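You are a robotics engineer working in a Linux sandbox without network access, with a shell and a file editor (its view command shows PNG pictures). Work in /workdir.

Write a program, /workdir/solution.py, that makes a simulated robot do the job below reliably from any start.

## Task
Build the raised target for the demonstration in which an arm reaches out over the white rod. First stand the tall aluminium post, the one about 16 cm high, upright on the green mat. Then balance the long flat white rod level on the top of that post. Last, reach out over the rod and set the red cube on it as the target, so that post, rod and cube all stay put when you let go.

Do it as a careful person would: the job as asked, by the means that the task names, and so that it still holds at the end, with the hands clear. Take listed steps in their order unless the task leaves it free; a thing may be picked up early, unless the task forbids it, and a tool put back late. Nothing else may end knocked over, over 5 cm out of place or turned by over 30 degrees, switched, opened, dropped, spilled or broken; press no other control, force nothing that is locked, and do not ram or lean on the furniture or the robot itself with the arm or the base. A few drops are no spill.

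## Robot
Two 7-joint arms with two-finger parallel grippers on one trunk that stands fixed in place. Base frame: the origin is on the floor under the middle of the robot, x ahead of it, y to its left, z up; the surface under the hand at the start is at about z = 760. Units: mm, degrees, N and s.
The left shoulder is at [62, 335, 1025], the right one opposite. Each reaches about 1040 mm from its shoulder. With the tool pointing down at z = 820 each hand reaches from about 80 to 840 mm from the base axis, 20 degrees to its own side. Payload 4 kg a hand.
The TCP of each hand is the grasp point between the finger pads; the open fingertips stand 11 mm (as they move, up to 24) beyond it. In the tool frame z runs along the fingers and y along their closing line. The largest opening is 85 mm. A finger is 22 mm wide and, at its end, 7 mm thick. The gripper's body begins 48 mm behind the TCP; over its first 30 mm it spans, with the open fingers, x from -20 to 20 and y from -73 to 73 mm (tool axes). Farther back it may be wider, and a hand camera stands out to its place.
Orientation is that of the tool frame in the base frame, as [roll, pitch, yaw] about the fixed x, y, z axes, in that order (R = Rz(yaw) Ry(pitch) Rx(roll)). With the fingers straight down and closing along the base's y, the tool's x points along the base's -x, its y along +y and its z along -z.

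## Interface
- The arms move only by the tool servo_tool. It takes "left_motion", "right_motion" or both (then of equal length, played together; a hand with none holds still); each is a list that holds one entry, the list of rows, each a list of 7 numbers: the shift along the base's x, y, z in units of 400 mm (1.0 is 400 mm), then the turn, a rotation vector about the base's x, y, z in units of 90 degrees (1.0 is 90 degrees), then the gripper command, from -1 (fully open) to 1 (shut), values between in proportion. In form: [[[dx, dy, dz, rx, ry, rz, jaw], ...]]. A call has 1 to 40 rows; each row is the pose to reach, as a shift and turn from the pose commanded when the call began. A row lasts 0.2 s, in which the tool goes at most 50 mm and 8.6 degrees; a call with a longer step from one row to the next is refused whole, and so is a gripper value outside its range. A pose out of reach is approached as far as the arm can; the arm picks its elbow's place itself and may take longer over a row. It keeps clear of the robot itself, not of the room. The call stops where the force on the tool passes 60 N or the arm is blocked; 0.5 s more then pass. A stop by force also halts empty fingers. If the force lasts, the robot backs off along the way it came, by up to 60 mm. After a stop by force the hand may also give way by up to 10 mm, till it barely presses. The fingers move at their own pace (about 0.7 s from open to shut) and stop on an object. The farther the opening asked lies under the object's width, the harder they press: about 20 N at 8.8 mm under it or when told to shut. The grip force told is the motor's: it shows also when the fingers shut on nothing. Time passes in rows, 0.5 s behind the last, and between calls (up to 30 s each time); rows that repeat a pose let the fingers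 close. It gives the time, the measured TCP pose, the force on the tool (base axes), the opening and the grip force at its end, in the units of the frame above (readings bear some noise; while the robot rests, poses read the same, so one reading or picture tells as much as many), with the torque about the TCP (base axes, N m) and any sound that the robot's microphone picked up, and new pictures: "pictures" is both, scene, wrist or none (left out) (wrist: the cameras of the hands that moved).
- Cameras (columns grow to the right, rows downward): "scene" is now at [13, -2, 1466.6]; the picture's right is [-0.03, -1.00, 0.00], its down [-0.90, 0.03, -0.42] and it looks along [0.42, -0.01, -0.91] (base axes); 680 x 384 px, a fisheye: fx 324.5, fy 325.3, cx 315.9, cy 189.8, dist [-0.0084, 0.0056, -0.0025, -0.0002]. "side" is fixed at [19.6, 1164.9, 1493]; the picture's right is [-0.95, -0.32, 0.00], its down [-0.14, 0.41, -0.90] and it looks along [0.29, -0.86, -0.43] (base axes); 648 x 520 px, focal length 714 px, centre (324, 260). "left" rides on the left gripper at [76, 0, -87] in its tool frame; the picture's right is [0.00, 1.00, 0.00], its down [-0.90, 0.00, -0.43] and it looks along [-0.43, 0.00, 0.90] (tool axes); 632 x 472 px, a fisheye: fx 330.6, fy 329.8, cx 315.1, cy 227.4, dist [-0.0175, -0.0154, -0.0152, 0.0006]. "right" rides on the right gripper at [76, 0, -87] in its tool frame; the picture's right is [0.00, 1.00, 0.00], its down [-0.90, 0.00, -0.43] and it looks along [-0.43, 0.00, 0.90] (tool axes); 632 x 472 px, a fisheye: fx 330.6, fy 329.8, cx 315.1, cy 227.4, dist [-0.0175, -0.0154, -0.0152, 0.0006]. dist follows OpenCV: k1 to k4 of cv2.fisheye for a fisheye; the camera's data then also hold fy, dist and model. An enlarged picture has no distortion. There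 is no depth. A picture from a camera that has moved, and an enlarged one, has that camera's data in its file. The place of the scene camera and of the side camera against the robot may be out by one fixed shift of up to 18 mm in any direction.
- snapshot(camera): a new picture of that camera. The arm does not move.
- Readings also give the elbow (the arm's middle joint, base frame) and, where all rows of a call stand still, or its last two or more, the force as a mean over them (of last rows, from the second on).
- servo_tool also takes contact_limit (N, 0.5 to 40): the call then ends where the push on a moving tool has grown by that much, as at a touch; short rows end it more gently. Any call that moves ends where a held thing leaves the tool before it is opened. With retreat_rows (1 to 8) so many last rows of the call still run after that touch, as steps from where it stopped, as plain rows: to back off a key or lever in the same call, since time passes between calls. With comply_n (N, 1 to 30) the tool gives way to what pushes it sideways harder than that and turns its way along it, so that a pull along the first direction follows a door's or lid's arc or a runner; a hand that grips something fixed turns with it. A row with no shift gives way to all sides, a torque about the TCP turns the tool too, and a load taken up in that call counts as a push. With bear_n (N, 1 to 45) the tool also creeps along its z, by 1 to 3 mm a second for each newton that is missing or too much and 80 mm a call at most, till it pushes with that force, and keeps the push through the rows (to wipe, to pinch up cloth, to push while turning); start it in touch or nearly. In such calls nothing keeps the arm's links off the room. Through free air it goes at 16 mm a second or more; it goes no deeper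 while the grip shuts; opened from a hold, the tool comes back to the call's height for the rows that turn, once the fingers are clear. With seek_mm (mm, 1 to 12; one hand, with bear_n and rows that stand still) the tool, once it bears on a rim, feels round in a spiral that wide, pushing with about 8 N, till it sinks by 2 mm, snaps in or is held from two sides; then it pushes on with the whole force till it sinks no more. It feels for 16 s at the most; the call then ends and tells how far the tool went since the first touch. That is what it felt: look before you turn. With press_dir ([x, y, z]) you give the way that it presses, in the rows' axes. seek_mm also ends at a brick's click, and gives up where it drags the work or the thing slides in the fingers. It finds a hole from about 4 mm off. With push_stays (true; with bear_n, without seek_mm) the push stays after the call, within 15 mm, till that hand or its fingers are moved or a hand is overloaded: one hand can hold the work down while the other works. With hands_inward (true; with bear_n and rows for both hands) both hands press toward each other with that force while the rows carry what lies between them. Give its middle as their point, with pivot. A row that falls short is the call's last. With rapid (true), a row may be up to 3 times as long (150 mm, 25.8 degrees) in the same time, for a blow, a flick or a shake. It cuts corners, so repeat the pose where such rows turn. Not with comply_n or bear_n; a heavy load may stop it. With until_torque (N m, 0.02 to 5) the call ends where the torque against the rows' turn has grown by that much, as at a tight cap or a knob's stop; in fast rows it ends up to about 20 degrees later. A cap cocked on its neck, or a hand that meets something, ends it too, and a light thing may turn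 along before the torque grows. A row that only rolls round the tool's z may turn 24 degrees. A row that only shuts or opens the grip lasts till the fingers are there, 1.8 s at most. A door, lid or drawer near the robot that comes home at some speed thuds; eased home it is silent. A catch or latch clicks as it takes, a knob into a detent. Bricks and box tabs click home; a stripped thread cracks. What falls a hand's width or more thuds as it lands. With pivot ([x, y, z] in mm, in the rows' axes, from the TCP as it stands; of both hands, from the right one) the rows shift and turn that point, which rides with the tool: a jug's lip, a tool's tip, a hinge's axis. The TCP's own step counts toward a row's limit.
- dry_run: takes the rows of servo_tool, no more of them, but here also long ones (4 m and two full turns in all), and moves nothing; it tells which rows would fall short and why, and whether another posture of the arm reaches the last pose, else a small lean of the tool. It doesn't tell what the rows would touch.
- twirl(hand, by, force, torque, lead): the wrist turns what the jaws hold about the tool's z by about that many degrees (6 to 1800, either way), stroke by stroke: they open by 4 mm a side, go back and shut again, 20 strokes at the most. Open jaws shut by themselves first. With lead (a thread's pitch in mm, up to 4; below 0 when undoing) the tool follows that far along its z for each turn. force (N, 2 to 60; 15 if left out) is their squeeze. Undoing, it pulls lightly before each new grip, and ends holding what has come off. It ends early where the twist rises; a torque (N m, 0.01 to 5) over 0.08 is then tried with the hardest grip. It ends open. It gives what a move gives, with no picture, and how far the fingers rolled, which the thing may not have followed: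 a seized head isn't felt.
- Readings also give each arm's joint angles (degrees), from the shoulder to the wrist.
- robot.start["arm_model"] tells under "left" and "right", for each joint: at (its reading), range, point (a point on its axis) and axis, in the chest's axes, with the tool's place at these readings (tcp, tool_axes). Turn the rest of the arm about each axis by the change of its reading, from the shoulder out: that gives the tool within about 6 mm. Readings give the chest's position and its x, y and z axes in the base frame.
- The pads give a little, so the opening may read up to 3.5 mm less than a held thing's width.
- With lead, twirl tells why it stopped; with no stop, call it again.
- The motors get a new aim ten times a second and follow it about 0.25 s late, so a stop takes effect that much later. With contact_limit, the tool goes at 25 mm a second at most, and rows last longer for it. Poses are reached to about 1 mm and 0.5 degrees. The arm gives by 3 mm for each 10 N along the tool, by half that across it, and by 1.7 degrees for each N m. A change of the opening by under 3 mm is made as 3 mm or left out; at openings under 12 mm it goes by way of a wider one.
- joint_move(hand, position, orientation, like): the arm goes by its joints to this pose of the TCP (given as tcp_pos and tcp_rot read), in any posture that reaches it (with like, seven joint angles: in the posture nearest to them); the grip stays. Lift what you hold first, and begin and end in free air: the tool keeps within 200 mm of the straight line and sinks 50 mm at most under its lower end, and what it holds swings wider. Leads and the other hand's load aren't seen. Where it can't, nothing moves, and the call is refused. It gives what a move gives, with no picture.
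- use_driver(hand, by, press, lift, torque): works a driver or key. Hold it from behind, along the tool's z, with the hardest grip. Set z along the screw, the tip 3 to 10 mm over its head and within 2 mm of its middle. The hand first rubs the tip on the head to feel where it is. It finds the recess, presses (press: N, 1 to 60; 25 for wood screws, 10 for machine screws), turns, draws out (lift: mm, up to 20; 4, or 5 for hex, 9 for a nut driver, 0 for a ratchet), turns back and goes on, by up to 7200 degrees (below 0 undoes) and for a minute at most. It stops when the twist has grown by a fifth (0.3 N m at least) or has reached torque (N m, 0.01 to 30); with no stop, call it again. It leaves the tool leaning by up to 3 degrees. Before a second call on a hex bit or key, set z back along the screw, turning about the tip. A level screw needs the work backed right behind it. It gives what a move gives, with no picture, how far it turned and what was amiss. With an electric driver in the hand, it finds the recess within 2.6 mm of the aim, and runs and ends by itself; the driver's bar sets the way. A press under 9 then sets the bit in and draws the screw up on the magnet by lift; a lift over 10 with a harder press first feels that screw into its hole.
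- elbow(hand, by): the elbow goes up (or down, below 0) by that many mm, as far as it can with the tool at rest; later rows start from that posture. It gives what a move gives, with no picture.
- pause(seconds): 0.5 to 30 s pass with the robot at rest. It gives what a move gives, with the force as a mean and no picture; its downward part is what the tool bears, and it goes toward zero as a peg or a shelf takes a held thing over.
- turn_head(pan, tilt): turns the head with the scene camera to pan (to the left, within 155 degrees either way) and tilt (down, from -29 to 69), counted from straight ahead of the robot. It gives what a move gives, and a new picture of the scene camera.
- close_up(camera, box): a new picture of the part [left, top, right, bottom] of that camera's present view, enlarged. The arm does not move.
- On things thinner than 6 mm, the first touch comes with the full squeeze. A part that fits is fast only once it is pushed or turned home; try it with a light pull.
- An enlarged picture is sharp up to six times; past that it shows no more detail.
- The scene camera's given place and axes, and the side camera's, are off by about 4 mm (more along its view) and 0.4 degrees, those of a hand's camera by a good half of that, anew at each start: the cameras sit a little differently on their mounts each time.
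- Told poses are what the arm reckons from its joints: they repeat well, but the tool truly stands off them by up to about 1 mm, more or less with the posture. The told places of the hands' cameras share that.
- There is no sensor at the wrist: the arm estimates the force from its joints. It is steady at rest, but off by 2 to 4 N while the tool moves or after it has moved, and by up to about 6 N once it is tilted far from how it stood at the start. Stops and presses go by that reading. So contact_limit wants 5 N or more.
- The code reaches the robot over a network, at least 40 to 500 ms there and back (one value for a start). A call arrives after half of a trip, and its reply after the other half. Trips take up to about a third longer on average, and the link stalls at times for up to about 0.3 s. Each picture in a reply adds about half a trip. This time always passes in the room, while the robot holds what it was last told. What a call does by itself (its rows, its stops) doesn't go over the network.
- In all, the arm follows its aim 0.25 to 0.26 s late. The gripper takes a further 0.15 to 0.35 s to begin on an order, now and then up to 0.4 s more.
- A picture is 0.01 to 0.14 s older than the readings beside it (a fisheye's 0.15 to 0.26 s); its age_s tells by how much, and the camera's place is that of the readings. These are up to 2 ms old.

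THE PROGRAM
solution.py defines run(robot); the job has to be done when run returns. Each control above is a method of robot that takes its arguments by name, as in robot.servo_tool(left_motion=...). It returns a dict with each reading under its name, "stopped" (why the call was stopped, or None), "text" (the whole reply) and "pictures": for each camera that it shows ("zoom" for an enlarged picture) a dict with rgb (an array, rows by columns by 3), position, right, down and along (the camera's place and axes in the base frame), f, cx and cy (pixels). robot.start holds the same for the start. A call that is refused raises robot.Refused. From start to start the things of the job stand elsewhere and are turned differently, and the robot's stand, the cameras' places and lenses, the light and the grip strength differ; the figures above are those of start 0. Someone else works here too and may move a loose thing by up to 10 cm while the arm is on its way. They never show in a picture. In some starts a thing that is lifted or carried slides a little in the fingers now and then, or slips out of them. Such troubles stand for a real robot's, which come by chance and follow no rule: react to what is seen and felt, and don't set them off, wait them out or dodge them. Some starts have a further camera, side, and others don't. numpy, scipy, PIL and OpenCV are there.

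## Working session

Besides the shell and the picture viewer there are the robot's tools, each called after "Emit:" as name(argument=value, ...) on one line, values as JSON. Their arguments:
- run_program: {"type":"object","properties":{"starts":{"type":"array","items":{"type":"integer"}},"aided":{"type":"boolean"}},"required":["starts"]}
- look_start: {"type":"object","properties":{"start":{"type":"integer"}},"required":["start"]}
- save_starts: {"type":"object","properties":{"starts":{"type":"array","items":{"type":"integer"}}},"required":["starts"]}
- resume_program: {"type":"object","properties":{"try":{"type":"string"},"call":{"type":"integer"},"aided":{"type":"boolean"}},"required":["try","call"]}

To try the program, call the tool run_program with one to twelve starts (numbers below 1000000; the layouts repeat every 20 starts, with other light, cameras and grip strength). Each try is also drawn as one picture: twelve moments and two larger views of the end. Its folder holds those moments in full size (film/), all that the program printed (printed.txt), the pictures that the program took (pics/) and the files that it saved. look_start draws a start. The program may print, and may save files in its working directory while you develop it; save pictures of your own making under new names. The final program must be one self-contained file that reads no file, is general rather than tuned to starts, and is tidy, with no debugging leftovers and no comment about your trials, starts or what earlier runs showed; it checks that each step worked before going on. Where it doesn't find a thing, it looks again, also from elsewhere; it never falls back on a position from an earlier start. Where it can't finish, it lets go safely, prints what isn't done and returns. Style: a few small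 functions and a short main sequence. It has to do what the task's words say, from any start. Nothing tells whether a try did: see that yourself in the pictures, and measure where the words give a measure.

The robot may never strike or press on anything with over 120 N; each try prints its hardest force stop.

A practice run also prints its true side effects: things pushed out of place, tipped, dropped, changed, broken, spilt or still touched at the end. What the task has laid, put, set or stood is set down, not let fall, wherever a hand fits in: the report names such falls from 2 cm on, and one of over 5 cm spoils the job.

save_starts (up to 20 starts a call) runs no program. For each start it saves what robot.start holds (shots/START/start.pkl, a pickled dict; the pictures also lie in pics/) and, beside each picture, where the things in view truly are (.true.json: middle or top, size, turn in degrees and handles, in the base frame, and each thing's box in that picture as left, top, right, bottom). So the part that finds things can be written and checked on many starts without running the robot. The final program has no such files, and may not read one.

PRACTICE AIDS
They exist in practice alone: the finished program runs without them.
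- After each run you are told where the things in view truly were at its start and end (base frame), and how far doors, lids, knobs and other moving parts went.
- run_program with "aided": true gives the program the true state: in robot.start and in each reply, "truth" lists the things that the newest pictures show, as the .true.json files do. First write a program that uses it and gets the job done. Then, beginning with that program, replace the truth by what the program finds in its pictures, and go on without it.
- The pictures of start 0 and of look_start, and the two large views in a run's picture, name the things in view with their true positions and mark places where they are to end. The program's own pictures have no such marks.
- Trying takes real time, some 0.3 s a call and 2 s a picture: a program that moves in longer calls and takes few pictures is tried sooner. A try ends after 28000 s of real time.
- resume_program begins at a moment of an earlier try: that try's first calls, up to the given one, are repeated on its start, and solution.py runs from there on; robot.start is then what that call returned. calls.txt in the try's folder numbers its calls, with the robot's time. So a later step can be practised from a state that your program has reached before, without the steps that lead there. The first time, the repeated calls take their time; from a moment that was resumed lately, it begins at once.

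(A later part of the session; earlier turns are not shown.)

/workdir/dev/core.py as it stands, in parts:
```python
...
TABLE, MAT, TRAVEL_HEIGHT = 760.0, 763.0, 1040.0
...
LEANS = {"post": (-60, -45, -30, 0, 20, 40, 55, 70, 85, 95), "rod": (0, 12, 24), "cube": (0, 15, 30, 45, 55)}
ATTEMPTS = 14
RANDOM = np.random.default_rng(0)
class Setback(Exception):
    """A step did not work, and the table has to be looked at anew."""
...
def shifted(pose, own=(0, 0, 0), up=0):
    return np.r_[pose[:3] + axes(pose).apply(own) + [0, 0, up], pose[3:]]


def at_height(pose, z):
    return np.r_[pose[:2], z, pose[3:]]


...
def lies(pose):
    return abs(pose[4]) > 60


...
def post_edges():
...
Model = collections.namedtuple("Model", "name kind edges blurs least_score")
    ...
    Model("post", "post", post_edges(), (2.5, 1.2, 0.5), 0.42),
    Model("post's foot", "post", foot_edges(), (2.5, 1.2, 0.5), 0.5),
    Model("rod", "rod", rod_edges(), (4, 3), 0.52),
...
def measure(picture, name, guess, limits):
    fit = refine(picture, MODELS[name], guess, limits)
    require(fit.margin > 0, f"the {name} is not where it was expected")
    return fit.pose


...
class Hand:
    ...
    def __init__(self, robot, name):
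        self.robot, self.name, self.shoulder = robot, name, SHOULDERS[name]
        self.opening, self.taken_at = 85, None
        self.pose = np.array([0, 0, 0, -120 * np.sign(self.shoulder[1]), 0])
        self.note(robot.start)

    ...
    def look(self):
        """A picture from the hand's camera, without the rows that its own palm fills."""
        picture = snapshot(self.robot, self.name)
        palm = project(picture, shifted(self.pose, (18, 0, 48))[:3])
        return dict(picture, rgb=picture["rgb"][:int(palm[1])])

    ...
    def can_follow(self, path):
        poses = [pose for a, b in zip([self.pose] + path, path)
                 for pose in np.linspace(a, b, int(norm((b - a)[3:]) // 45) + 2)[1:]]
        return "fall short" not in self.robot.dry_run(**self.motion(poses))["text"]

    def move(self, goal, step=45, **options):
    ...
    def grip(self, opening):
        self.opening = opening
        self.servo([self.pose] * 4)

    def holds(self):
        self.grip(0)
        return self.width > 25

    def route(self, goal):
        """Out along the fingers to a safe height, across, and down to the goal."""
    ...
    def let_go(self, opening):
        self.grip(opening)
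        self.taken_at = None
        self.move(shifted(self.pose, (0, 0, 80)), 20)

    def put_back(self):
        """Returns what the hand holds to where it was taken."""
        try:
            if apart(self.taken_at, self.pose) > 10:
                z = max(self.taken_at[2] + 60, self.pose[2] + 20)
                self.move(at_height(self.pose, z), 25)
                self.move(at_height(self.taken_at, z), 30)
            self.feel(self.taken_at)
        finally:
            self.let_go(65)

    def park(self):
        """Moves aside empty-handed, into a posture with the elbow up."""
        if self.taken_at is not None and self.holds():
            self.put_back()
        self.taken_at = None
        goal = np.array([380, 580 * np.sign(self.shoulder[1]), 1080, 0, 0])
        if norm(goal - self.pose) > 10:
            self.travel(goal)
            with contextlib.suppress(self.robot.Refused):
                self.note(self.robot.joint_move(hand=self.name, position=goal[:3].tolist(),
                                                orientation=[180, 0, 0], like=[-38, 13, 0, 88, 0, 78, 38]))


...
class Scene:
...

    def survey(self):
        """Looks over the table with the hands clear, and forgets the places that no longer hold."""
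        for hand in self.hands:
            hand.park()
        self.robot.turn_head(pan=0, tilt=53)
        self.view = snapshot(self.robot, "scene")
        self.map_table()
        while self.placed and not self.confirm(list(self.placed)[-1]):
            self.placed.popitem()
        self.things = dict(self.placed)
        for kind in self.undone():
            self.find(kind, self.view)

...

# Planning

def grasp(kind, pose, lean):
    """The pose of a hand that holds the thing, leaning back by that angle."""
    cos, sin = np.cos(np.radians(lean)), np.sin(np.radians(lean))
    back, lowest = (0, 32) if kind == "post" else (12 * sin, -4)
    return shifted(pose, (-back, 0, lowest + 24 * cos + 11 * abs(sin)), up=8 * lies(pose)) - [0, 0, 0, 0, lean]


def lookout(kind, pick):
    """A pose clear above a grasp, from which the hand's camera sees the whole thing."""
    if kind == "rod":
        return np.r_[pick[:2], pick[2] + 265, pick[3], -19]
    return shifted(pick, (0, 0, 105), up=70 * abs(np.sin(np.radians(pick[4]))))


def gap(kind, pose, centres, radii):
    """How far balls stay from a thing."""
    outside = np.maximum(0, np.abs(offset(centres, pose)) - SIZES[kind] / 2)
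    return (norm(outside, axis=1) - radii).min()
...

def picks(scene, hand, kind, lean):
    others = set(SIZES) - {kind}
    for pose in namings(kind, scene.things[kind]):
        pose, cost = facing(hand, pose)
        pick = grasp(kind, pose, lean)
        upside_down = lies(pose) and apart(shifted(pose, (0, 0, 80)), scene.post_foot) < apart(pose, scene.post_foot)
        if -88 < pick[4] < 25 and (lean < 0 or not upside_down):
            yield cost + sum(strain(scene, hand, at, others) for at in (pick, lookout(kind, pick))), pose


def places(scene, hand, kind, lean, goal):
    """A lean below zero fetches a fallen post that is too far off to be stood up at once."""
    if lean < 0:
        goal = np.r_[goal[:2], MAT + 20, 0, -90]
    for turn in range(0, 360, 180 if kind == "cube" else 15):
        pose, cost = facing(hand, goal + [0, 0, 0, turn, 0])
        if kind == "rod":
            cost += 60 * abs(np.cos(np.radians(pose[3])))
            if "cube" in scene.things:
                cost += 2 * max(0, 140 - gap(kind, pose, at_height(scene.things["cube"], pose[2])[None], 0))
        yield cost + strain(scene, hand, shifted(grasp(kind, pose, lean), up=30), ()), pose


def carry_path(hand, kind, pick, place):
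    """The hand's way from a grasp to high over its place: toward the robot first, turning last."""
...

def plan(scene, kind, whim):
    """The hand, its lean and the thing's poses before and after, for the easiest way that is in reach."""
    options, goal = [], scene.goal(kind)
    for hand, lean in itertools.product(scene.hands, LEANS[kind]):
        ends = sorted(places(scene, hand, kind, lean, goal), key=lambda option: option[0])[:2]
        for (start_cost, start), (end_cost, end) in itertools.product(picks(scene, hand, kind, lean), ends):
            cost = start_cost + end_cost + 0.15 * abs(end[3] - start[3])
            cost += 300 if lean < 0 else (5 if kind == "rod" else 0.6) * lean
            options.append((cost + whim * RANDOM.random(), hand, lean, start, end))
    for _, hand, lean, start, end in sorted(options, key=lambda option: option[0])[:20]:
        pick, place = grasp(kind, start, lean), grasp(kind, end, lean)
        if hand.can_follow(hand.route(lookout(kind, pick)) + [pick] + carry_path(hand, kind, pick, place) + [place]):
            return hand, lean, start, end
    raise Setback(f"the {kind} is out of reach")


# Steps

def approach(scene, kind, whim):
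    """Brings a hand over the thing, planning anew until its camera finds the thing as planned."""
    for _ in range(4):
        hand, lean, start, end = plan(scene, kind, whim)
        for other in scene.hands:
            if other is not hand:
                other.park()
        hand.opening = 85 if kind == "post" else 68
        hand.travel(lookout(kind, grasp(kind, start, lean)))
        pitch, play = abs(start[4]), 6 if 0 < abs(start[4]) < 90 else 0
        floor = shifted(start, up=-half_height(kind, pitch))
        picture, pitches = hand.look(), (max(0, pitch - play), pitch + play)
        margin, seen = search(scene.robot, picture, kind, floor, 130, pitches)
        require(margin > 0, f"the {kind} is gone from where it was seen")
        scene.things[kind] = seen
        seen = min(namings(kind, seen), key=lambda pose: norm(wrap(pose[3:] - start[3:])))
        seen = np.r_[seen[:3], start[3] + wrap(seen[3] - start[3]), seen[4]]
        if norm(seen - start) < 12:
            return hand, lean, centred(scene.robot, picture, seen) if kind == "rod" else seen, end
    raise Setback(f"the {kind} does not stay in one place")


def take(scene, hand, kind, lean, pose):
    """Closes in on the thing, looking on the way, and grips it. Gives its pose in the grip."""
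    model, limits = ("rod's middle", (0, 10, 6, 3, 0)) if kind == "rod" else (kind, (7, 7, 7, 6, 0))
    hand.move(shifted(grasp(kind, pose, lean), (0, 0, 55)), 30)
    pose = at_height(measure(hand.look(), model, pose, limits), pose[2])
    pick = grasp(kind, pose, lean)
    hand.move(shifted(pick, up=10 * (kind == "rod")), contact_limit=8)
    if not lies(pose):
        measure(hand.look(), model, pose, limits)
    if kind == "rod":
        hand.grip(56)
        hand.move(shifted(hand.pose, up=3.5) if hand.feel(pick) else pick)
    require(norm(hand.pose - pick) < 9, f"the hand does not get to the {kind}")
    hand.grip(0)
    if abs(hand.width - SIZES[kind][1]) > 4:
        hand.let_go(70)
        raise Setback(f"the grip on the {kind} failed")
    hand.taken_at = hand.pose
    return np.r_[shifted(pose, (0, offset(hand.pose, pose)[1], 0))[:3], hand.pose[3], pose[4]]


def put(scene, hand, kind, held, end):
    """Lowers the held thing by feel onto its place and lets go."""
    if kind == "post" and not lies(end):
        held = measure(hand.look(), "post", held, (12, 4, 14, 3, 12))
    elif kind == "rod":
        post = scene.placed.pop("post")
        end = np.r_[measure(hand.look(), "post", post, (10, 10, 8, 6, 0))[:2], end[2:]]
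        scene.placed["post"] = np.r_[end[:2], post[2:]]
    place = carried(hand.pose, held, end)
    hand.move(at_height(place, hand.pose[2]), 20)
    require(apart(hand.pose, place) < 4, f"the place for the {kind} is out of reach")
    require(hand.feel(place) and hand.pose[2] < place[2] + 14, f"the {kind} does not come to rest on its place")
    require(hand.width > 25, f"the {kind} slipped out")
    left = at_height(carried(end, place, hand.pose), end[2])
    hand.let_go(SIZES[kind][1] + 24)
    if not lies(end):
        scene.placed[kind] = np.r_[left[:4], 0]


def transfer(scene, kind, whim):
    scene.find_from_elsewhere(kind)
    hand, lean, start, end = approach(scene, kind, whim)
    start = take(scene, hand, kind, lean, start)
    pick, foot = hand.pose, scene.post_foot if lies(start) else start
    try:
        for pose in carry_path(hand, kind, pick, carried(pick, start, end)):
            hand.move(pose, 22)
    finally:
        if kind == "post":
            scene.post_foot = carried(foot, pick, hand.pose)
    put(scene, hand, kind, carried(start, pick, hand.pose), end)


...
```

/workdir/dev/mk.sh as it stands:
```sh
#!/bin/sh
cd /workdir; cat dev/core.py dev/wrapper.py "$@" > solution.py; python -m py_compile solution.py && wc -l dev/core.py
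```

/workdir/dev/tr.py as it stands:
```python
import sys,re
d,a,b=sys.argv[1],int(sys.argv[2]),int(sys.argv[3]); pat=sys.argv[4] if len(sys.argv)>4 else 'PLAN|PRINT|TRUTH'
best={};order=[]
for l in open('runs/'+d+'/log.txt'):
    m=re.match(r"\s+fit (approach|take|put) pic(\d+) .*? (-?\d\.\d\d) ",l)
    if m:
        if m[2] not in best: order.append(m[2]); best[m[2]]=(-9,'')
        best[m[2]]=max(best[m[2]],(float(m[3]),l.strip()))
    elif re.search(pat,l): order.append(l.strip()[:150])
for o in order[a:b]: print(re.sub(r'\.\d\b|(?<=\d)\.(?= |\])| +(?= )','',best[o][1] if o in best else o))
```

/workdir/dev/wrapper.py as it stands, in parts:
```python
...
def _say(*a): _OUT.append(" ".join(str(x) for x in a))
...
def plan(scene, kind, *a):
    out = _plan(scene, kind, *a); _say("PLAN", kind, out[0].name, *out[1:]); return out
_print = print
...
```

```bash
cd /workdir && python - <<'E'
s=open('dev/core.py').read()
def rep(a,b):
    global s
    assert s.count(a)==1,(a,s.count(a)); s=s.replace(a,b)
rep("""    Model("post's foot",""","""    Model("held post", "post", post_edges(), (2.5, 1.2, 0.5), 0.3),
    Model("post's foot",""")
rep("""measure(hand.look(), "post", held, (12, 4, 14, 3, 12))""","""measure(hand.look(), "held post", held, (12, 4, 14, 3, 12))""")
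rep("self.opening, self.taken_at = 85, None","self.opening, self.trail = 85, []")
rep("""        self.grip(opening)
        self.taken_at = None
""","""        self.grip(opening)
        self.trail = []
""")
a=s.index("    def put_back(self):"); b=s.index("        goal = np.array([380, 580")
s=s[:a]+'''    def put_back(self):
        """Retraces the way with the held thing, and lowers it to a touch before letting go."""
        with contextlib.suppress(Setback):
            for pose in [at_height(self.pose, self.trail[-1][2])] + self.trail[:0:-1]:
                self.move(pose, 25)
            self.move(shifted(self.trail[0], up=12), 25)
        with contextlib.suppress(Setback):
            self.move(at_height(self.pose, TABLE), 4, contact_limit=9)
        self.let_go(65)

    def park(self):
        """Moves aside empty-handed, into a posture with the elbow up."""
        if self.trail and self.holds():
            self.put_back()
        self.trail = []
'''+s[b:]
rep("    hand.taken_at = hand.pose\n","    hand.trail = [hand.pose]\n")
rep("""            hand.move(pose, 22)
""","""            hand.move(pose, 22)
            hand.trail.append(pose)
""")
open('dev/core.py','w').write(s)
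E
grep -n "taken_at" dev/core.py; grep -n "def put_back" -A22 dev/core.py
```

```text
409:    def put_back(self):
410-        """Retraces the way with the held thing, and lowers it to a touch before letting go."""
411-        with contextlib.suppress(Setback):
412-            for pose in [at_height(self.pose, self.trail[-1][2])] + self.trail[:0:-1]:
413-                self.move(pose, 25)
414-            self.move(shifted(self.trail[0], up=12), 25)
415-        with contextlib.suppress(Setback):
416-            self.move(at_height(self.pose, TABLE), 4, contact_limit=9)
417-        self.let_go(65)
418-
419-    def park(self):
420-        """Moves aside empty-handed, into a posture with the elbow up."""
421-        if self.trail and self.holds():
422-            self.put_back()
423-        self.trail = []
424-        goal = np.array([380, 580 * np.sign(self.shoulder[1]), 1080, 0, 0])
425-        if norm(goal - self.pose) > 10:
426-            self.travel(goal)
427-            with contextlib.suppress(self.robot.Refused):
428-                self.note(self.robot.joint_move(hand=self.name, position=goal[:3].tolist(),
429-                                                orientation=[180, 0, 0], like=[-38, 13, 0, 88, 0, 78, 38]))
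430-
431-
```

```bash
cd /workdir && cat > dev/fail.py <<'E'

_put, _failed = put, set()
def put(scene, hand, kind, *a):
    if kind not in _failed:
        _failed.add(kind); raise Setback("practice " + kind)
    _put(scene, hand, kind, *a)
E
dev/mk.sh dev/fail.py
```

```text
706 dev/core.py
```

Emit:
run_program(starts=[10], aided=true)

```text
start 10: the program ran to its end; ended at 768 s after 525 calls; force stops 0; side effects: none; picture: runs/016_start10/film.png
truly, at the start (base frame, mm): aluminium profile post middle [1008.0, -29.0, 840.0], turned -21.0 degrees; green grid mat middle [736.0, 160.0, 761.0], turned -90.0 degrees; white rod middle [369.0, 105.0, 764.0], turned 108.0 degrees; aluminium post top top [1008.0, -29.0, 920.0], turned -23.0 degrees; red cube middle [701.0, -201.0, 775.0], turned 129.0 degrees; esc key middle [507.0, -299.0, 793.0], slid to -0.0 (shut 0.0, open 3.0); grave key middle [487.0, -309.0, 791.0], slid to -0.0 (shut 0.0, open 3.0); tab key middle [472.0, -322.0, 790.0], slid to -0.0 (shut 0.0, open 3.0); media web key middle [535.0, -290.0, 793.0], slid to -0.0 (shut 0.0, open 1.0); caps key middle [456.0, -332.0, 788.0], slid to -0.0 (shut 0.0, open 3.0); one key middle [496.0, -326.0, 791.0], slid to -0.0 (shut 0.0, open 3.0); shift key middle [442.0, -345.0, 787.0], slid to -0.0 (shut 0.0, open 3.0); media mail key middle [544.0, -307.0, 793.0], slid to -0.0 (shut 0.0, open 1.0); letter q key middle [483.0, -343.0, 790.0], slid to -0.0 (shut 0.0, open 3.0); ctrl key middle [422.0, -347.0, 785.0], slid to -0.0 (shut 0.0, open 3.0); function one key middle [524.0, -333.0, 793.0], slid to -0.0 (shut 0.0, open 3.0)
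truly, at the end (base frame, mm): aluminium profile post middle [1015.0, -31.0, 840.0], turned -21.0 degrees; green grid mat middle [716.0, 169.0, 761.0], turned -92.0 degrees; white rod middle [369.0, 105.0, 764.0], turned 108.0 degrees; aluminium post top top [1015.0, -31.0, 920.0], turned -23.0 degrees; red cube middle [701.0, -201.0, 775.0], turned 129.0 degrees; right alt key middle [514.0, -532.0, 785.0], slid to -0.0 (shut 0.0, open 3.0); menu key middle [525.0, -553.0, 785.0], slid to -0.0 (shut 0.0, open 3.0); space key middle [479.0, -462.0, 785.0], slid to -0.0 (shut 0.0, open 3.0); right ctrl key middle [537.0, -576.0, 785.0], slid to -0.0 (shut 0.0, open 3.0); dot key middle [524.0, -509.0, 787.0], slid to -0.0 (shut 0.0, open 3.0); comma key middle [515.0, -492.0, 787.0], slid to -0.0 (shut 0.0, open 3.0); slash key middle [532.0, -525.0, 787.0], slid to -0.0 (shut 0.0, open 3.0); letter m key middle [507.0, -475.0, 787.0], slid to -0.0 (shut 0.0, open 3.0); letter n key middle [498.0, -458.0, 787.0], slid to -0.0 (shut 0.0, open 3.0); right shift key middle [548.0, -557.0, 787.0], slid to -0.0 (shut 0.0, open 3.0); left key middle [550.0, -603.0, 785.0], slid to -0.0 (shut 0.0, open 3.0)
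truly, parts that move: esc key slides from 0 (shut) to 3 (open) mm: -0 at the start, -0 to -0 on the way, -0 at the end; grave key slides from 0 (shut) to 3 (open) mm: -0 at the start, -0 to -0 on the way, -0 at the end; tab key slides from 0 (shut) to 3 (open) mm: -0 at the start, -0 to -0 on the way, -0 at the end; media web key slides from 0 (shut) to 1 (open) mm: -0 at the start, -0 to -0 on the way, -0 at the end; caps key slides from 0 (shut) to 3 (open) mm: -0 at the start, -0 to -0 on the way, -0 at the end; one key slides from 0 (shut) to 3 (open) mm: -0 at the start, -0 to -0 on the way, -0 at the end; shift key slides from 0 (shut) to 3 (open) mm: -0 at the start, -0 to -0 on the way, -0 at the end; media mail key slides from 0 (shut) to 1 (open) mm: -0 at the start, -0 to -0 on the way, -0 at the end
Setback: the post is out of reach
Setback: the post is out of reach
Setback: the post is out of reach
Setback: the post is out of reach
Setback: the post is out of reach
Setback: the post is out of reach
Setback: the post is out of reach
Setback: practice post
Setback: the post is out of reach
Setback: the post is out of reach
Setback: the post is out of reach
Setback: the post is out of reach
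Setback: the post is out of reach
Setback: the post is out of reach
Not in place: post, rod, cube
```

```bash
cd /workdir && grep -vE "^\s+fit (survey|find)" runs/016_start10/log.txt | sed -E 's/ q \[[^]]*\]//; s/ +/ /g; s/ \(1 is at the shoulder\)//; s/_motion (left|right) hand would fall short//' | cut -c1-130 > dev/o.txt; grep -n "PLAN\|PRINT" dev/o.txt | head -24; sed -n 8,45p dev/o.txt
```

```text
11:PLAN post right 85 [1019.1 -16.2 840. -2. 0. ] [582. 254. 843. 30. 0.]
38:PRINT Setback: the post is out of reach
42:PLAN post right 85 [1016.8 -15.9 840. -1.3 0. ] [582. 254. 843. 30. 0.]
69:PRINT Setback: the post is out of reach
73:PLAN post right 85 [1016.9 -15.9 840. -1.1 0. ] [582. 254. 843. 30. 0.]
100:PRINT Setback: the post is out of reach
104:PLAN post right 85 [1017.1 -16. 840. -1.3 0. ] [582. 254. 843. 30. 0.]
131:PRINT Setback: the post is out of reach
135:PLAN post right 85 [1016.8 -16.1 840. -1.5 0. ] [582. 254. 843. 30. 0.]
162:PRINT Setback: the post is out of reach
166:PLAN post right 85 [1016.8 -16.1 840. -1.8 0. ] [582. 254. 843. 30. 0.]
193:PRINT Setback: the post is out of reach
197:PLAN post right 85 [1017. -15.8 840. -1. 0. ] [582. 254. 843. 30. 0.]
224:PRINT Setback: the post is out of reach
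228:PLAN post left 70 [1016.4 -22.4 840. -20.6 0. ] [582. 254. 843. 45. 0.]
247:PRINT Setback: practice post
288:PRINT Setback: the post is out of reach
309:PRINT Setback: the post is out of reach
310:PLAN post right 85 [1018.5 -18.7 840. -2.1 0. ] [562. 266. 843. 30. 0.]
337:PRINT Setback: the post is out of reach
361:PRINT Setback: the post is out of reach
362:PLAN post right 85 [1016.7 -18.2 840. -0.7 0. ] [562. 266. 843. 30. 0.]
389:PRINT Setback: the post is out of reach
393:PLAN post right 85 [1024.1 -18.6 840. -1.5 0. ] [562. 266. 843. 60. 0.]
#5 16.7 survey>park servo_tool left [ 402.4 378.5 1092.7] [-180. -0. -90.] w 85.1 F [ 0. -2. 1.] e 1443 
#6 21.2 survey>park servo_tool left [ 380. 579.4 1080.7] [180. 0. -0.] w 85.1 F [ 1. -3. 2.] e 1433 
#7 23.2 survey>park joint_move left [ 380. 579.5 1080. ] [180. 0. -0.] w 85.1 F [ 1. -2. 1.] e 1434 
PLAN post right 85 [1019.1 -16.2 840. -2. 0. ] [582. 254. 843. 30. 0.]
#19 49.4 approach servo_tool right [ 889.6 -11.5 1039.9] [-178. -85. -4.] w 85.1 F [-1. -1. 2.] e 1106 
#20 50.9 approach servo_tool right [914.8 -12.7 964.5] [-178. -85. -4.] w 85.1 F [-0. -1. 3.] e 1027 
 fit approach pic9 post 0.50 [1025.6 -26.4 830.1 81.1 0. ] err [17.6 2.6 -9.9 12.1]
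 fit approach pic9 post 0.38 [1046.2 -23.9 830.9 1.7 0. ] err [38.2 5.1 -9.1 22.7]
 fit approach pic9 post 0.59 [1013.2 -29.4 837.5 68.6 0. ] err [ 5.2 -0.4 -2.5 -0.4]
 fit approach pic10 post 0.69 [1012.1 -29.6 838.1 68.4 0. ] err [ 4.1 -0.6 -1.9 -0.6]
 dry left: row 5, 6, 7, 8, 9, 10 (row 5: the arm would meet the other arm; short by 115.0 mm and 0.0 degrees; no clear posture rea
 dry left: row 8, 9, 10 (row 8: the arm would meet the other arm; short by 329.0 mm and 26.0 degrees; another posture of the arm r
 dry left: row 5, 6, 7, 8, 9, 10 (row 5: the arm would meet the other arm; short by 115.0 mm and 0.0 degrees; no clear posture rea
 dry left: row 8, 9, 10 (row 8: the arm would meet the other arm; short by 269.0 mm and 35.0 degrees; another posture of the arm r
 dry left: row 5, 6, 7, 8, 9, 10 (row 5: the arm would meet the other arm; short by 64.0 mm and 0.0 degrees; another posture of th
 dry left: row 5, 6, 7, 8, 9, 10 (row 5: the arm would meet the other arm; short by 64.0 mm and 0.0 degrees; another posture of th
 dry right: row 2, 3 (row 2: joint 4 at its end; short by 99.0 mm and 0.0 degrees; another posture of the arm reaches th
 dry right: row 2, 3 (row 2: joint 4 at its end; short by 99.0 mm and 0.0 degrees; another posture of the arm reaches th
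 dry right: row 2, 3 (row 2: joint 4 at its end; short by 142.0 mm and 0.0 degrees; another posture of the arm reaches t
 dry right: row 2, 3 (row 2: joint 4 at its end; short by 142.0 mm and 0.0 degrees; another posture of the arm reaches t
 dry right: row 1, 2, 3, 4 (row 1: joint 4 at its end; short by 13.0 mm and 8.0 degrees; another posture of the arm reac
 dry right: row 1, 2, 3, 4 (row 1: joint 4 at its end; short by 13.0 mm and 8.0 degrees; another posture of the arm reac
 dry left: row 3, 4, 5, 6, 7, 8, 9, 10 (row 3: joint 4 at its end; short by 87.0 mm and 5.0 degrees; another posture of 
 dry left: row 3, 4, 5, 6, 7, 8, 9, 10 (row 3: joint 4 at its end; short by 87.0 mm and 5.0 degrees; another posture of 
 dry right: row 3, 4, 5, 6, 7 (row 3: joint 4 at its end; short by 23.0 mm and 10.0 degrees; another posture of the arm 
 dry right: row 3, 4, 5, 6, 7 (row 3: joint 4 at its end; short by 23.0 mm and 10.0 degrees; another posture of the arm 
 dry right: row 3, 4, 5, 6, 7 (row 3: the arm is stretched; short by 28.0 mm and 13.0 degrees; another posture of the arm reaches 
 dry right: row 3, 4, 5, 6, 7 (row 3: the arm is stretched; short by 28.0 mm and 13.0 degrees; another posture of the arm reaches 
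 dry right: row 3, 4, 5, 6, 7, 8 (row 3: joint 4 at its end; short by 36.0 mm and 18.0 degrees; another posture of the a
 dry right: row 3, 4, 5, 6, 7, 8 (row 3: joint 4 at its end; short by 36.0 mm and 18.0 degrees; another posture of the a
PRINT Setback: the post is out of reach
#43 65.3 survey>park servo_tool right [ 857.2 -10.2 1078.8] [177. -85. 1.] w 85.1 F [-1. -1. 2.] e 1147 
#44 71.6 survey>park servo_tool right [ 379.8 -580.5 1081.4] [180. 0. 0.] w 85.1 F [ 2. 0. -0.] e 1435 
#45 73.1 survey>park joint_move right [ 380.1 -580. 1080.4] [180. 0. 0.] w 85.1 F [ 0. 1. -2.] e 1435 
PLAN post right 85 [1016.8 -15.9 840. -1.3 0. ] [582. 254. 843. 30. 0.]
#56 96.5 approach servo_tool right [ 886.8 -13. 1039.7] [-179. -85. -2.] w 85.1 F [-2. -0. 1.] e 1109 
#57 98.1 approach servo_tool right [912.2 -13. 963.6] [-179. -85. -2.] w 85.1 F [-2. 1. 2.] e 1029 
 fit approach pic19 post 0.53 [1023.6 -26.8 831.7 79.7 0. ] err [15.6 2.2 -8.3 10.7]
```

```bash
cd /workdir && cp dev/core.py dev/core_v2.py && python - <<'E'
s=open('dev/core.py').read()
def rep(a,b,n=1):
    global s
    assert s.count(a)==n,(a,s.count(a)); s=s.replace(a,b)
a=s.index('LEANS = '); b=s.index('ATTEMPTS = ')
s=s[:a]+s[b:]
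a=s.index('# Planning'); b=s.index('def lookout(')
s=s[:a]+'''# Planning

# A grip leans the hand back by so many degrees and stops so many mm short of the thing's axis.
# A lean below zero fetches a fallen post that is too far off to be stood up at once.
Grip = collections.namedtuple("Grip", "lean short cost")
GRIPS = {"post": [Grip(lean, 0, 0.6 * lean) for lean in (0, 20, 40, 55, 70, 85, 95)]
         + [Grip(lean, 15, 130) for lean in (70, 85)] + [Grip(lean, 0, 300) for lean in (-30, -45, -60)],
         "rod": [Grip(lean, lean / 5, 5 * lean) for lean in (0, 12, 24)],
         "cube": [Grip(lean, lean / 5.3, 0.6 * lean) for lean in (0, 15, 30, 45, 55)]}


def grasp(kind, pose, grip):
    """The pose of a hand that holds the thing with that grip."""
    lean = np.radians(grip.lean)
    height = (32 if kind == "post" else -4) + 24 * np.cos(lean) + 11 * abs(np.sin(lean))
    return shifted(pose, (-grip.short, 0, height), up=8 * lies(pose)) - [0, 0, 0, 0, grip.lean]


'''+s[b:]
rep("def picks(scene, hand, kind, lean):","def picks(scene, hand, kind, grip):")
rep("        pick = grasp(kind, pose, lean)\n        upside","        pick = grasp(kind, pose, grip)\n        upside")
rep("(lean < 0 or not upside_down)","(grip.lean < 0 or not upside_down)")
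rep('''def places(scene, hand, kind, lean, goal):
    """A lean below zero fetches a fallen post that is too far off to be stood up at once."""
    if lean < 0:''','''def places(scene, hand, kind, grip, goal):
    if grip.lean < 0:''')
rep("shifted(grasp(kind, pose, lean), up=30)","shifted(grasp(kind, pose, grip), up=30)")
a=s.index('def plan('); b=s.index('        hand.opening = 85 if kind')
s=s[:a]+'''def plan(scene, kind, whim):
    """The hand, its grip and the thing's poses before and after, for the easiest way that is in reach.

    Where none is, the last pose is None and the way leads only to a closer look.
    """
    options, goal = [], scene.goal(kind)
    for hand, grip in itertools.product(scene.hands, GRIPS[kind]):
        ends = sorted(places(scene, hand, kind, grip, goal), key=lambda option: option[0])[:2]
        for (start_cost, start), (end_cost, end) in itertools.product(picks(scene, hand, kind, grip), ends):
            cost = grip.cost + start_cost + end_cost + 0.15 * abs(end[3] - start[3])
            options.append((cost + whim * RANDOM.random(), hand, grip, start, end))
    options.sort(key=lambda option: option[0])
    for whole, (_, hand, grip, start, end) in itertools.product((True, False), options[:20]):
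        pick, place = grasp(kind, start, grip), grasp(kind, end, grip)
        rest = [pick, *carry_path(hand, kind, pick, place), place] if whole else []
        scene.park_all(but=hand)
        if hand.can_follow(hand.route(lookout(kind, pick)) + rest):
            return hand, grip, start, end if whole else None
    raise Setback(f"the {kind} is out of reach")


# Steps

def approach(scene, kind, whim):
    """Brings a hand over the thing, planning anew until its camera finds the thing as planned."""
    for _ in range(4):
        hand, grip, start, end = plan(scene, kind, whim)
'''+s[b:]
rep("lookout(kind, grasp(kind, start, lean))","lookout(kind, grasp(kind, start, grip))")
rep("""        if norm(seen - start) < 12:
            return hand, lean, centred""","""        if norm(seen - start) < 12 and end is not None:
            return hand, grip, centred""")
rep('f"the {kind} does not stay in one place"','f"the {kind} does not stay within reach"')
rep("def take(scene, hand, kind, lean, pose):","def take(hand, kind, grip, pose):")
rep("grasp(kind, pose, lean)","grasp(kind, pose, grip)",2)
rep("    hand, lean, start, end = approach(scene, kind, whim)\n    start = take(scene, hand, kind, lean, start)","    hand, grip, start, end = approach(scene, kind, whim)\n    start = take(hand, kind, grip, start)")
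rep("""        for hand in self.hands:
            hand.park()
        self.robot.turn_head""","""        self.park_all()
        self.robot.turn_head""")
rep("""    def survey(self):""","""    def park_all(self, but=None):
        for hand in self.hands:
            if hand is not but:
                hand.park()

    def survey(self):""")
open('dev/core.py','w').write(s)
w=open('dev/wrapper.py').read()
w=w.replace('_say("PLAN", kind, out[0].name, *out[1:])','_say("PLAN", kind, out[0].name, out[1].lean, round(out[1].short), *out[2:])')
open('dev/wrapper.py','w').write(w)
E
grep -n "lean" dev/core.py; dev/mk.sh dev/fail.py
```

```text
522:# A grip leans the hand back by so many degrees and stops so many mm short of the thing's axis.
523:# A lean below zero fetches a fallen post that is too far off to be stood up at once.
524:Grip = collections.namedtuple("Grip", "lean short cost")
525:GRIPS = {"post": [Grip(lean, 0, 0.6 * lean) for lean in (0, 20, 40, 55, 70, 85, 95)]
526:         + [Grip(lean, 15, 130) for lean in (70, 85)] + [Grip(lean, 0, 300) for lean in (-30, -45, -60)],
527:         "rod": [Grip(lean, lean / 5, 5 * lean) for lean in (0, 12, 24)],
528:         "cube": [Grip(lean, lean / 5.3, 0.6 * lean) for lean in (0, 15, 30, 45, 55)]}
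533:    lean = np.radians(grip.lean)
534:    height = (32 if kind == "post" else -4) + 24 * np.cos(lean) + 11 * abs(np.sin(lean))
535:    return shifted(pose, (-grip.short, 0, height), up=8 * lies(pose)) - [0, 0, 0, 0, grip.lean]
580:        if -88 < pick[4] < 25 and (grip.lean < 0 or not upside_down):
585:    if grip.lean < 0:
719 dev/core.py
```

Emit:
run_program(starts=[10], aided=true)

```text
start 10: the program ran to its end; ended at 1421 s after 544 calls; force stops 0; side effects: post tipped; picture: runs/017_start10/film.png
truly, at the start (base frame, mm): aluminium profile post middle [1008.0, -29.0, 840.0], turned -21.0 degrees; green grid mat middle [736.0, 160.0, 761.0], turned -90.0 degrees; white rod middle [369.0, 105.0, 764.0], turned 108.0 degrees; aluminium post top top [1008.0, -29.0, 920.0], turned -23.0 degrees; red cube middle [701.0, -201.0, 775.0], turned 129.0 degrees; esc key middle [507.0, -299.0, 793.0], slid to -0.0 (shut 0.0, open 3.0); grave key middle [487.0, -309.0, 791.0], slid to -0.0 (shut 0.0, open 3.0); tab key middle [472.0, -322.0, 790.0], slid to -0.0 (shut 0.0, open 3.0); media web key middle [535.0, -290.0, 793.0], slid to -0.0 (shut 0.0, open 1.0); caps key middle [456.0, -332.0, 788.0], slid to -0.0 (shut 0.0, open 3.0); one key middle [496.0, -326.0, 791.0], slid to -0.0 (shut 0.0, open 3.0); shift key middle [442.0, -345.0, 787.0], slid to -0.0 (shut 0.0, open 3.0); media mail key middle [544.0, -307.0, 793.0], slid to -0.0 (shut 0.0, open 1.0); letter q key middle [483.0, -343.0, 790.0], slid to -0.0 (shut 0.0, open 3.0); ctrl key middle [422.0, -347.0, 785.0], slid to -0.0 (shut 0.0, open 3.0); function one key middle [524.0, -333.0, 793.0], slid to -0.0 (shut 0.0, open 3.0)
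truly, at the end (base frame, mm): aluminium profile post middle [941.0, -51.0, 780.0], turned -110.0 degrees; green grid mat middle [729.0, 163.0, 761.0], turned -90.0 degrees; white rod middle [369.0, 105.0, 764.0], turned 108.0 degrees; aluminium post top top [866.0, -23.0, 780.0], turned -110.0 degrees; red cube middle [701.0, -201.0, 775.0], turned 129.0 degrees; right alt key middle [514.0, -532.0, 785.0], slid to -0.0 (shut 0.0, open 3.0); menu key middle [525.0, -553.0, 785.0], slid to -0.0 (shut 0.0, open 3.0); space key middle [479.0, -462.0, 785.0], slid to -0.0 (shut 0.0, open 3.0); right ctrl key middle [537.0, -576.0, 785.0], slid to -0.0 (shut 0.0, open 3.0); dot key middle [524.0, -509.0, 787.0], slid to -0.0 (shut 0.0, open 3.0); comma key middle [515.0, -492.0, 787.0], slid to -0.0 (shut 0.0, open 3.0); slash key middle [532.0, -525.0, 787.0], slid to -0.0 (shut 0.0, open 3.0); letter m key middle [507.0, -475.0, 787.0], slid to -0.0 (shut 0.0, open 3.0); right shift key middle [548.0, -557.0, 787.0], slid to -0.0 (shut 0.0, open 3.0); letter n key middle [498.0, -458.0, 787.0], slid to -0.0 (shut 0.0, open 3.0); left key middle [550.0, -603.0, 785.0], slid to -0.0 (shut 0.0, open 3.0)
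truly, parts that move: esc key slides from 0 (shut) to 3 (open) mm: -0 at the start, -0 to -0 on the way, -0 at the end; grave key slides from 0 (shut) to 3 (open) mm: -0 at the start, -0 to -0 on the way, -0 at the end; tab key slides from 0 (shut) to 3 (open) mm: -0 at the start, -0 to -0 on the way, -0 at the end; media web key slides from 0 (shut) to 1 (open) mm: -0 at the start, -0 to -0 on the way, -0 at the end; caps key slides from 0 (shut) to 3 (open) mm: -0 at the start, -0 to -0 on the way, -0 at the end; one key slides from 0 (shut) to 3 (open) mm: -0 at the start, -0 to -0 on the way, -0 at the end; shift key slides from 0 (shut) to 3 (open) mm: -0 at the start, -0 to -0 on the way, -0 at the end; media mail key slides from 0 (shut) to 1 (open) mm: -0 at the start, -0 to -0 on the way, -0 at the end
Setback: the post is not where it was expected
Setback: practice post
Setback: the post is not where it was expected
Setback: the post is not where it was expected
Setback: the post is gone from where it was seen
Setback: the post is not where it was expected
Setback: the post is not where it was expected
Setback: the post is nowhere to be seen
Setback: the post is gone from where it was seen
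Setback: the post is not where it was expected
Setback: the post is gone from where it was seen
Setback: the held post is not where it was expected
Setback: the post is nowhere to be seen
Setback: the post is gone from where it was seen
Not in place: post, rod, cube
```

```bash
cd /workdir && python dev/tr.py 017_start10 0 60 'PLAN|PRINT|TRUTH post|put_back|stopped' | sed -E 's/ q \[[^]]*\]//' | cut -c1-140
```

```text
TRUTH post [1008 -29 840 -21 0]
PLAN post right 85 15 [1016 -15 840 -1 0 ] [582 254 843 30 0]
fit approach pic9 post 0.52 [1028 -25 830 82 0 ] err [20 3 -9 13]
fit approach pic10 post 0.54 [1025 -25 832 83 0 ] err [17 3 -8 14 ]
fit take pic11 post 0.55 [1015 -27 841 -13 0 ] err [7 1 1 8 ]
fit take pic12 post 0.39 [1012 -28 843 -16 0 ] err [4 0 3 4]
PRINT Setback: the post is not where it was expected
PLAN post right 85 15 [1016 -16 840 -1 0 ] [582 254 843 30 0]
fit approach pic21 post 0.50 [1026 -25 831 -7 0 ] err [18 3 -8 13]
fit approach pic22 post 0.55 [1023 -25 833 -9 0 ] err [15 3 -7 11]
PLAN post left 85 0 [1016 -25 840 -9 0 ] [582 254 843 30 0]
fit approach pic23 post 0.62 [1015 -27 836 -106 0 ] err [ 7 1 -3 4]
fit approach pic24 post 0.70 [1006 -27 841 -110 0 ] err [-1 1 1 0]
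PLAN post left 70 0 [1008 -28 840 -20 0 ] [582 254 843 30 0]
fit approach pic25 post 0.82 [1008 -27 841 -20 0 ] err [0 1 1 0]
fit approach pic26 post 0.83 [1007 -27 841 -20 0 ] err [-0 1 1 0]
fit take pic27 post 0.80 [1007 -27 841 -20 0 ] err [-0 1 1 0]
fit take pic28 post 0.44 [1007 -27 841 -20 0 ] err [-0 1 1 0]
TRUTH post [932 0 850 -21 3]
TRUTH post [933 0 922 -21 3]
TRUTH post [584 0 921 4 3]
TRUTH post [585 255 921 30 3]
PRINT Setback: practice post
#68 182 survey>park>put_back servo_tool left [583 254 973] [179 -70 31] w 40 F [-1 -1 -2] e 1334
#69 183 survey>park>put_back servo_tool left [583 254 974] [-179 -70 29] w 40 F [-2 -1 -2] e 1334
TRUTH post [584 0 921 4 3]
#70 188 survey>park>put_back servo_tool left [582 0 973] [180 -70 5] w 40 F [-2 -2 0] e 1321
TRUTH post [932 1 922 -21 4]
#71 193 survey>park>put_back servo_tool left [929 2 973] [-180 -70 -21] w 40 F [ 0 -2 -3] e 1234
TRUTH post [932 -1 851 -21 3]
#72 195 survey>park>put_back servo_tool left [930 0 903] [180 -70 -21] w 40 F [-2 -1 -1] e 1195
TRUTH post [1009 -30 841 -21 3]
#73 197 survey>park>put_back servo_tool left [1007 -28 893] [-180 -69 -21] w 40 F [-2 -2 2] e 1076
TRUTH post [1012 -31 841 -21 2]
#74 201 survey>park>put_back servo_tool left [1011 -29 891] [180 -71 -21] w 40 F [-0 -2 1] e 1067 lim stop
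TRUTH post [1014 -32 840 -21 0]
#75 203 survey>park>put_back servo_tool left [1011 -29 892] [180 -71 -21] w 65 F [ 1 -2 2] e 1067
#76 205 survey>park>put_back servo_tool left [940 -3 917] [180 -71 -21] w 65 F [-1 -1 2] e 1191
PLAN post right 85 15 [1025 -18 840 -0 0 ] [574 258 843 60 0]
fit approach pic37 post 0.63 [1017 -31 839 -22 0 ] err [ 3 0 -0 -1 ]
fit approach pic38 post 0.69 [1018 -32 838 -21 0 ] err [ 4 -0 -1 -0]
PLAN post left 85 0 [1017 -32 840 -21 0 ] [574 258 843 30 0]
fit approach pic39 post 0.80 [1013 -29 841 -21 0 ] err [-0 2 1 -0]
fit approach pic40 post 0.82 [1012 -29 841 -20 0 ] err [-1 2 1 0]
fit take pic41 post 0.74 [1012 -29 841 -21 0 ] err [-1 2 1 -0]
fit take pic42 post 0.40 [1013 -30 840 -20 0 ] err [-0 2 0 0]
PRINT Setback: the post is not where it was expected
PLAN post right 85 15 [1029 -18 840 -0 0 ] [574 258 843 60 0]
fit approach pic51 post 0.65 [1017 -31 839 -21 0 ] err [ 3 0 -0 -0]
fit approach pic52 post 0.69 [1018 -32 838 -21 0 ] err [ 4 -0 -1 -0]
PLAN post left 85 0 [1017 -32 840 -21 0 ] [ 574 258 843 -105 0]
fit approach pic53 post 0.75 [1015 -30 839 -111 0 ] err [ 1 1 -0 -0]
fit approach pic54 post 0.82 [1012 -29 841 -111 0 ] err [-1 2 1 -0 ]
fit take pic55 post 0.77 [1012 -29 841 -21 0 ] err [-1 2 1 -0]
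fit take pic56 post 0.42 [1013 -30 840 -20 0 ] err [-0 1 0 0]
PRINT Setback: the post is not where it was expected
PLAN post right 70 15 [368 144 780 -72 90 ] [574 258 843 45 0]
fit approach pic71 post 0.33 [405 59 769 107 90 ] err [-608 91 -70 38 ]
fit approach pic72 post 0.35 [404 54 770 107 90 ] err [-609 86 -69 38 ]
fit approach pic73 post 0.36 [377 48 809 107 90 ] err [-636 80 -30 38]
```

```bash
cd /workdir && python dev/tr.py 017_start10 60 140 'PLAN|PRINT|TRUTH post|put_back|stopped' | grep -v "^fit approach" | sed -E 's/ q \[[^]]*\]//' | cut -c1-140; grep -E "fit (survey|find_from_elsewhere) pic[0-9]+ post" runs/017_start10/log.txt | sed 's/\[/ /' | awk '$6>980 && $6<1050 && $7>-60 && $7<10 {print $2,$3,$5,$6,$7,$8,$9}' | sort -k2,2V -k3,3nr | awk '!s[$2]++' | head -24 | tr '\n' ';'; cat dev/t11.py
```

```text
PRINT Setback: the post is gone from where it was seen
PLAN post right 85 15 [1025 -18 840 -0 0 ] [574 258 843 45 0]
PLAN post left 85 0 [1016 -31 840 -21 0 ] [ 574 258 843 -105 0]
fit take pic91 post 0.76 [1013 -30 841 -21 0 ] err [-0 2 1 -0]
fit take pic92 post 0.42 [1013 -30 840 -21 0 ] err [-0 1 0 -0 ]
PRINT Setback: the post is not where it was expected
PLAN post right 85 15 [1025 -18 840 -0 0 ] [574 258 843 60 0]
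PLAN post left 85 0 [1016 -31 840 -21 0 ] [ 574 258 843 -105 0]
fit take pic103 post 0.76 [1013 -30 841 -20 0 ] err [-0 1 1 0]
fit take pic104 post 0.42 [1013 -30 840 -20 0 ] err [-0 1 0 0]
PRINT Setback: the post is not where it was expected
PRINT Setback: the post is nowhere to be seen
PLAN post left 85 15 [368 143 780 -72 90 ] [ 574 258 843 -105 0]
PRINT Setback: the post is gone from where it was seen
PLAN post right 85 15 [1020 -19 840 -2 0 ] [574 258 843 45 0]
PLAN post left 85 15 [1030 -28 840 -9 0 ] [ 574 258 843 -105 0]
PLAN post left 85 0 [1014 -30 840 -21 0 ] [ 574 258 843 -105 0]
fit take pic178 post 0.72 [1012 -29 841 -20 0 ] err [-1 2 1 0]
fit take pic179 post 0.42 [1013 -30 840 -21 0 ] err [-0 1 0 -0]
PRINT Setback: the post is not where it was expected
PLAN post left 85 15 [369 142 780 -72 90 ] [ 574 258 843 -105 0]
PRINT Setback: the post is gone from where it was seen
PLAN post right 85 15 [1023 -19 840 -2 0 ] [574 258 843 45 0]
PLAN post left 85 15 [1023 -28 840 -10 0 ] [ 574 258 843 -105 0]
PLAN post left 85 0 [1014 -30 840 -21 0 ] [ 574 258 843 -105 0]
fit take pic212 post 0.75 [1013 -30 841 -21 0 ] err [-0 2 1 0 ]
fit take pic213 post 0.42 [1013 -30 841 -20 0 ] err [-0 2 1 0]
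TRUTH post [941 -5 847 -21 16]
TRUTH post [942 -3 920 -21 16]
TRUTH post [580 -10 919 -63 16]
TRUTH post [ 570 245 919 -105 16]
PRINT Setback: the held post is not where it was expected
#421 1111 survey>park>put_back servo_tool left [573 257 968] [-180 -85 -105] w 40 F [ 0 0 -0] e 1184 q [ -26 68 -12 61 125 -10
#422 1112 survey>park>put_back servo_tool left [573 257 968] [-180 -85 -105] w 40 F [ 0 0 -0] e 1184 q [ -26 68 -12 61 125 -10
TRUTH post [578 -9 918 -64 16]
#423 1116 survey>park>put_back servo_tool left [573 2 967] [179 -85 -63] w 40 F [-2 -0 -1] e 1284
TRUTH post [942 -4 919 -21 17]
#424 1121 survey>park>put_back servo_tool left [930 1 967] [-179 -86 -22] w 40 F [-4 0 -1] e 1190
TRUTH post [942 -4 849 -21 16]
#425 1123 survey>park>put_back servo_tool left [930 1 897] [179 -85 -21] w 40 F [ 0 -1 -1] e 1143
TRUTH post [1025 -34 843 -21 15]
#426 1126 survey>park>put_back servo_tool left [1014 -28 891] [179 -84 -20] w 40 F [-2 -0 -0] e 1037
TRUTH post [1027 -36 843 -21 15]
#427 1130 survey>park>put_back servo_tool left [1015 -30 891] [-178 -85 -23] w 40 F [-2 -0 2] e 1029 q [ 18 90 -14 22 6 -17 
TRUTH post [1016 -31 841 -21 24]
#428 1133 survey>park>put_back servo_tool left [1014 -30 883] [-179 -85 -22] w 65 F [-2 -1 2] e 1024 q [ 18 90 -14 22 7 -17 
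TRUTH post [ 941 -51 780 -110 90]
#429 1136 survey>park>put_back servo_tool left [940 -1 891] [-179 -85 -22] w 65 F [-1 -1 2] e 1129
PRINT Setback: the post is nowhere to be seen
PLAN post right 85 15 [360 168 780 107 90 ] [574 258 843 45 0]
survey pic0 0.51 1027.3 -14.8 838.2 178.1;survey pic1 0.48 1034.9 -16.2 828.2 178.9;survey pic2 0.40 1001.1 -16. 848.4 -91.7;survey pic13 0.51 1014.6 -14.6 846.2 88.1;survey pic14 0.48 1035.4 -16.4 827.9 -91.5;survey pic29 0.47 1016.8 -16.7 848.2 88.;survey pic30 0.44 1026.5 -18.5 839.3 90.;survey pic43 0.47 1012.4 -16.5 850.8 -2.;survey pic44 0.42 1019.4 -18.8 841. -1.7;survey pic57 0.47 1006.2 -16.5 854.6 178.;survey pic58 0.42 1021.5 -18.6 839.8 179.2;survey pic75 0.47 1008.6 -16.5 853.1 178.;survey pic76 0.43 1025.3 -18.4 840.1 90.;survey pic93 0.47 1006.6 -16.4 854.3 88.;survey pic94 0.43 1024.3 -18.4 840.8 -0.1;survey pic105 0.47 1011.6 -16.6 851.2 88.;survey pic106 0.42 1018.8 -18.9 841.4 87.9;survey pic135 0.47 1009.5 -16.4 852.5 -92.;survey pic136 0.41 1017.2 -18.7 842.6 -91.7;survey pic165 0.47 1014.5 -16.6 849.5 -92.;survey pic166 0.42 1020.6 -19. 840.2 -92.1;survey pic180 0.47 1010.7 -16.6 851.8 87.9;survey pic181 0.41 1017.8 -18.6 842.1 88.8;survey pic199 0.47 1020. -16.7 846.2 -92.;import sys,pickle; sys.path.insert(0,'dev')
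from core import *
C=pickle.load(open('dev/postset.pkl','rb'))
for k in sorted(C):
    if k[0][0]=='f' and 'cov' in k[3]: continue
    m=MODELS["post's foot" if 'cov' in k[3] else 'post']
    v=np.array([refine(p,m,pose,(8,8,8,6,0)).margin+m.least_score for p,pose,_ in C[k][:10]])*100
    print(' '.join(k).ljust(32),len(C[k]),np.percentile(v,[0,50,100]).astype(int),flush=True)
```

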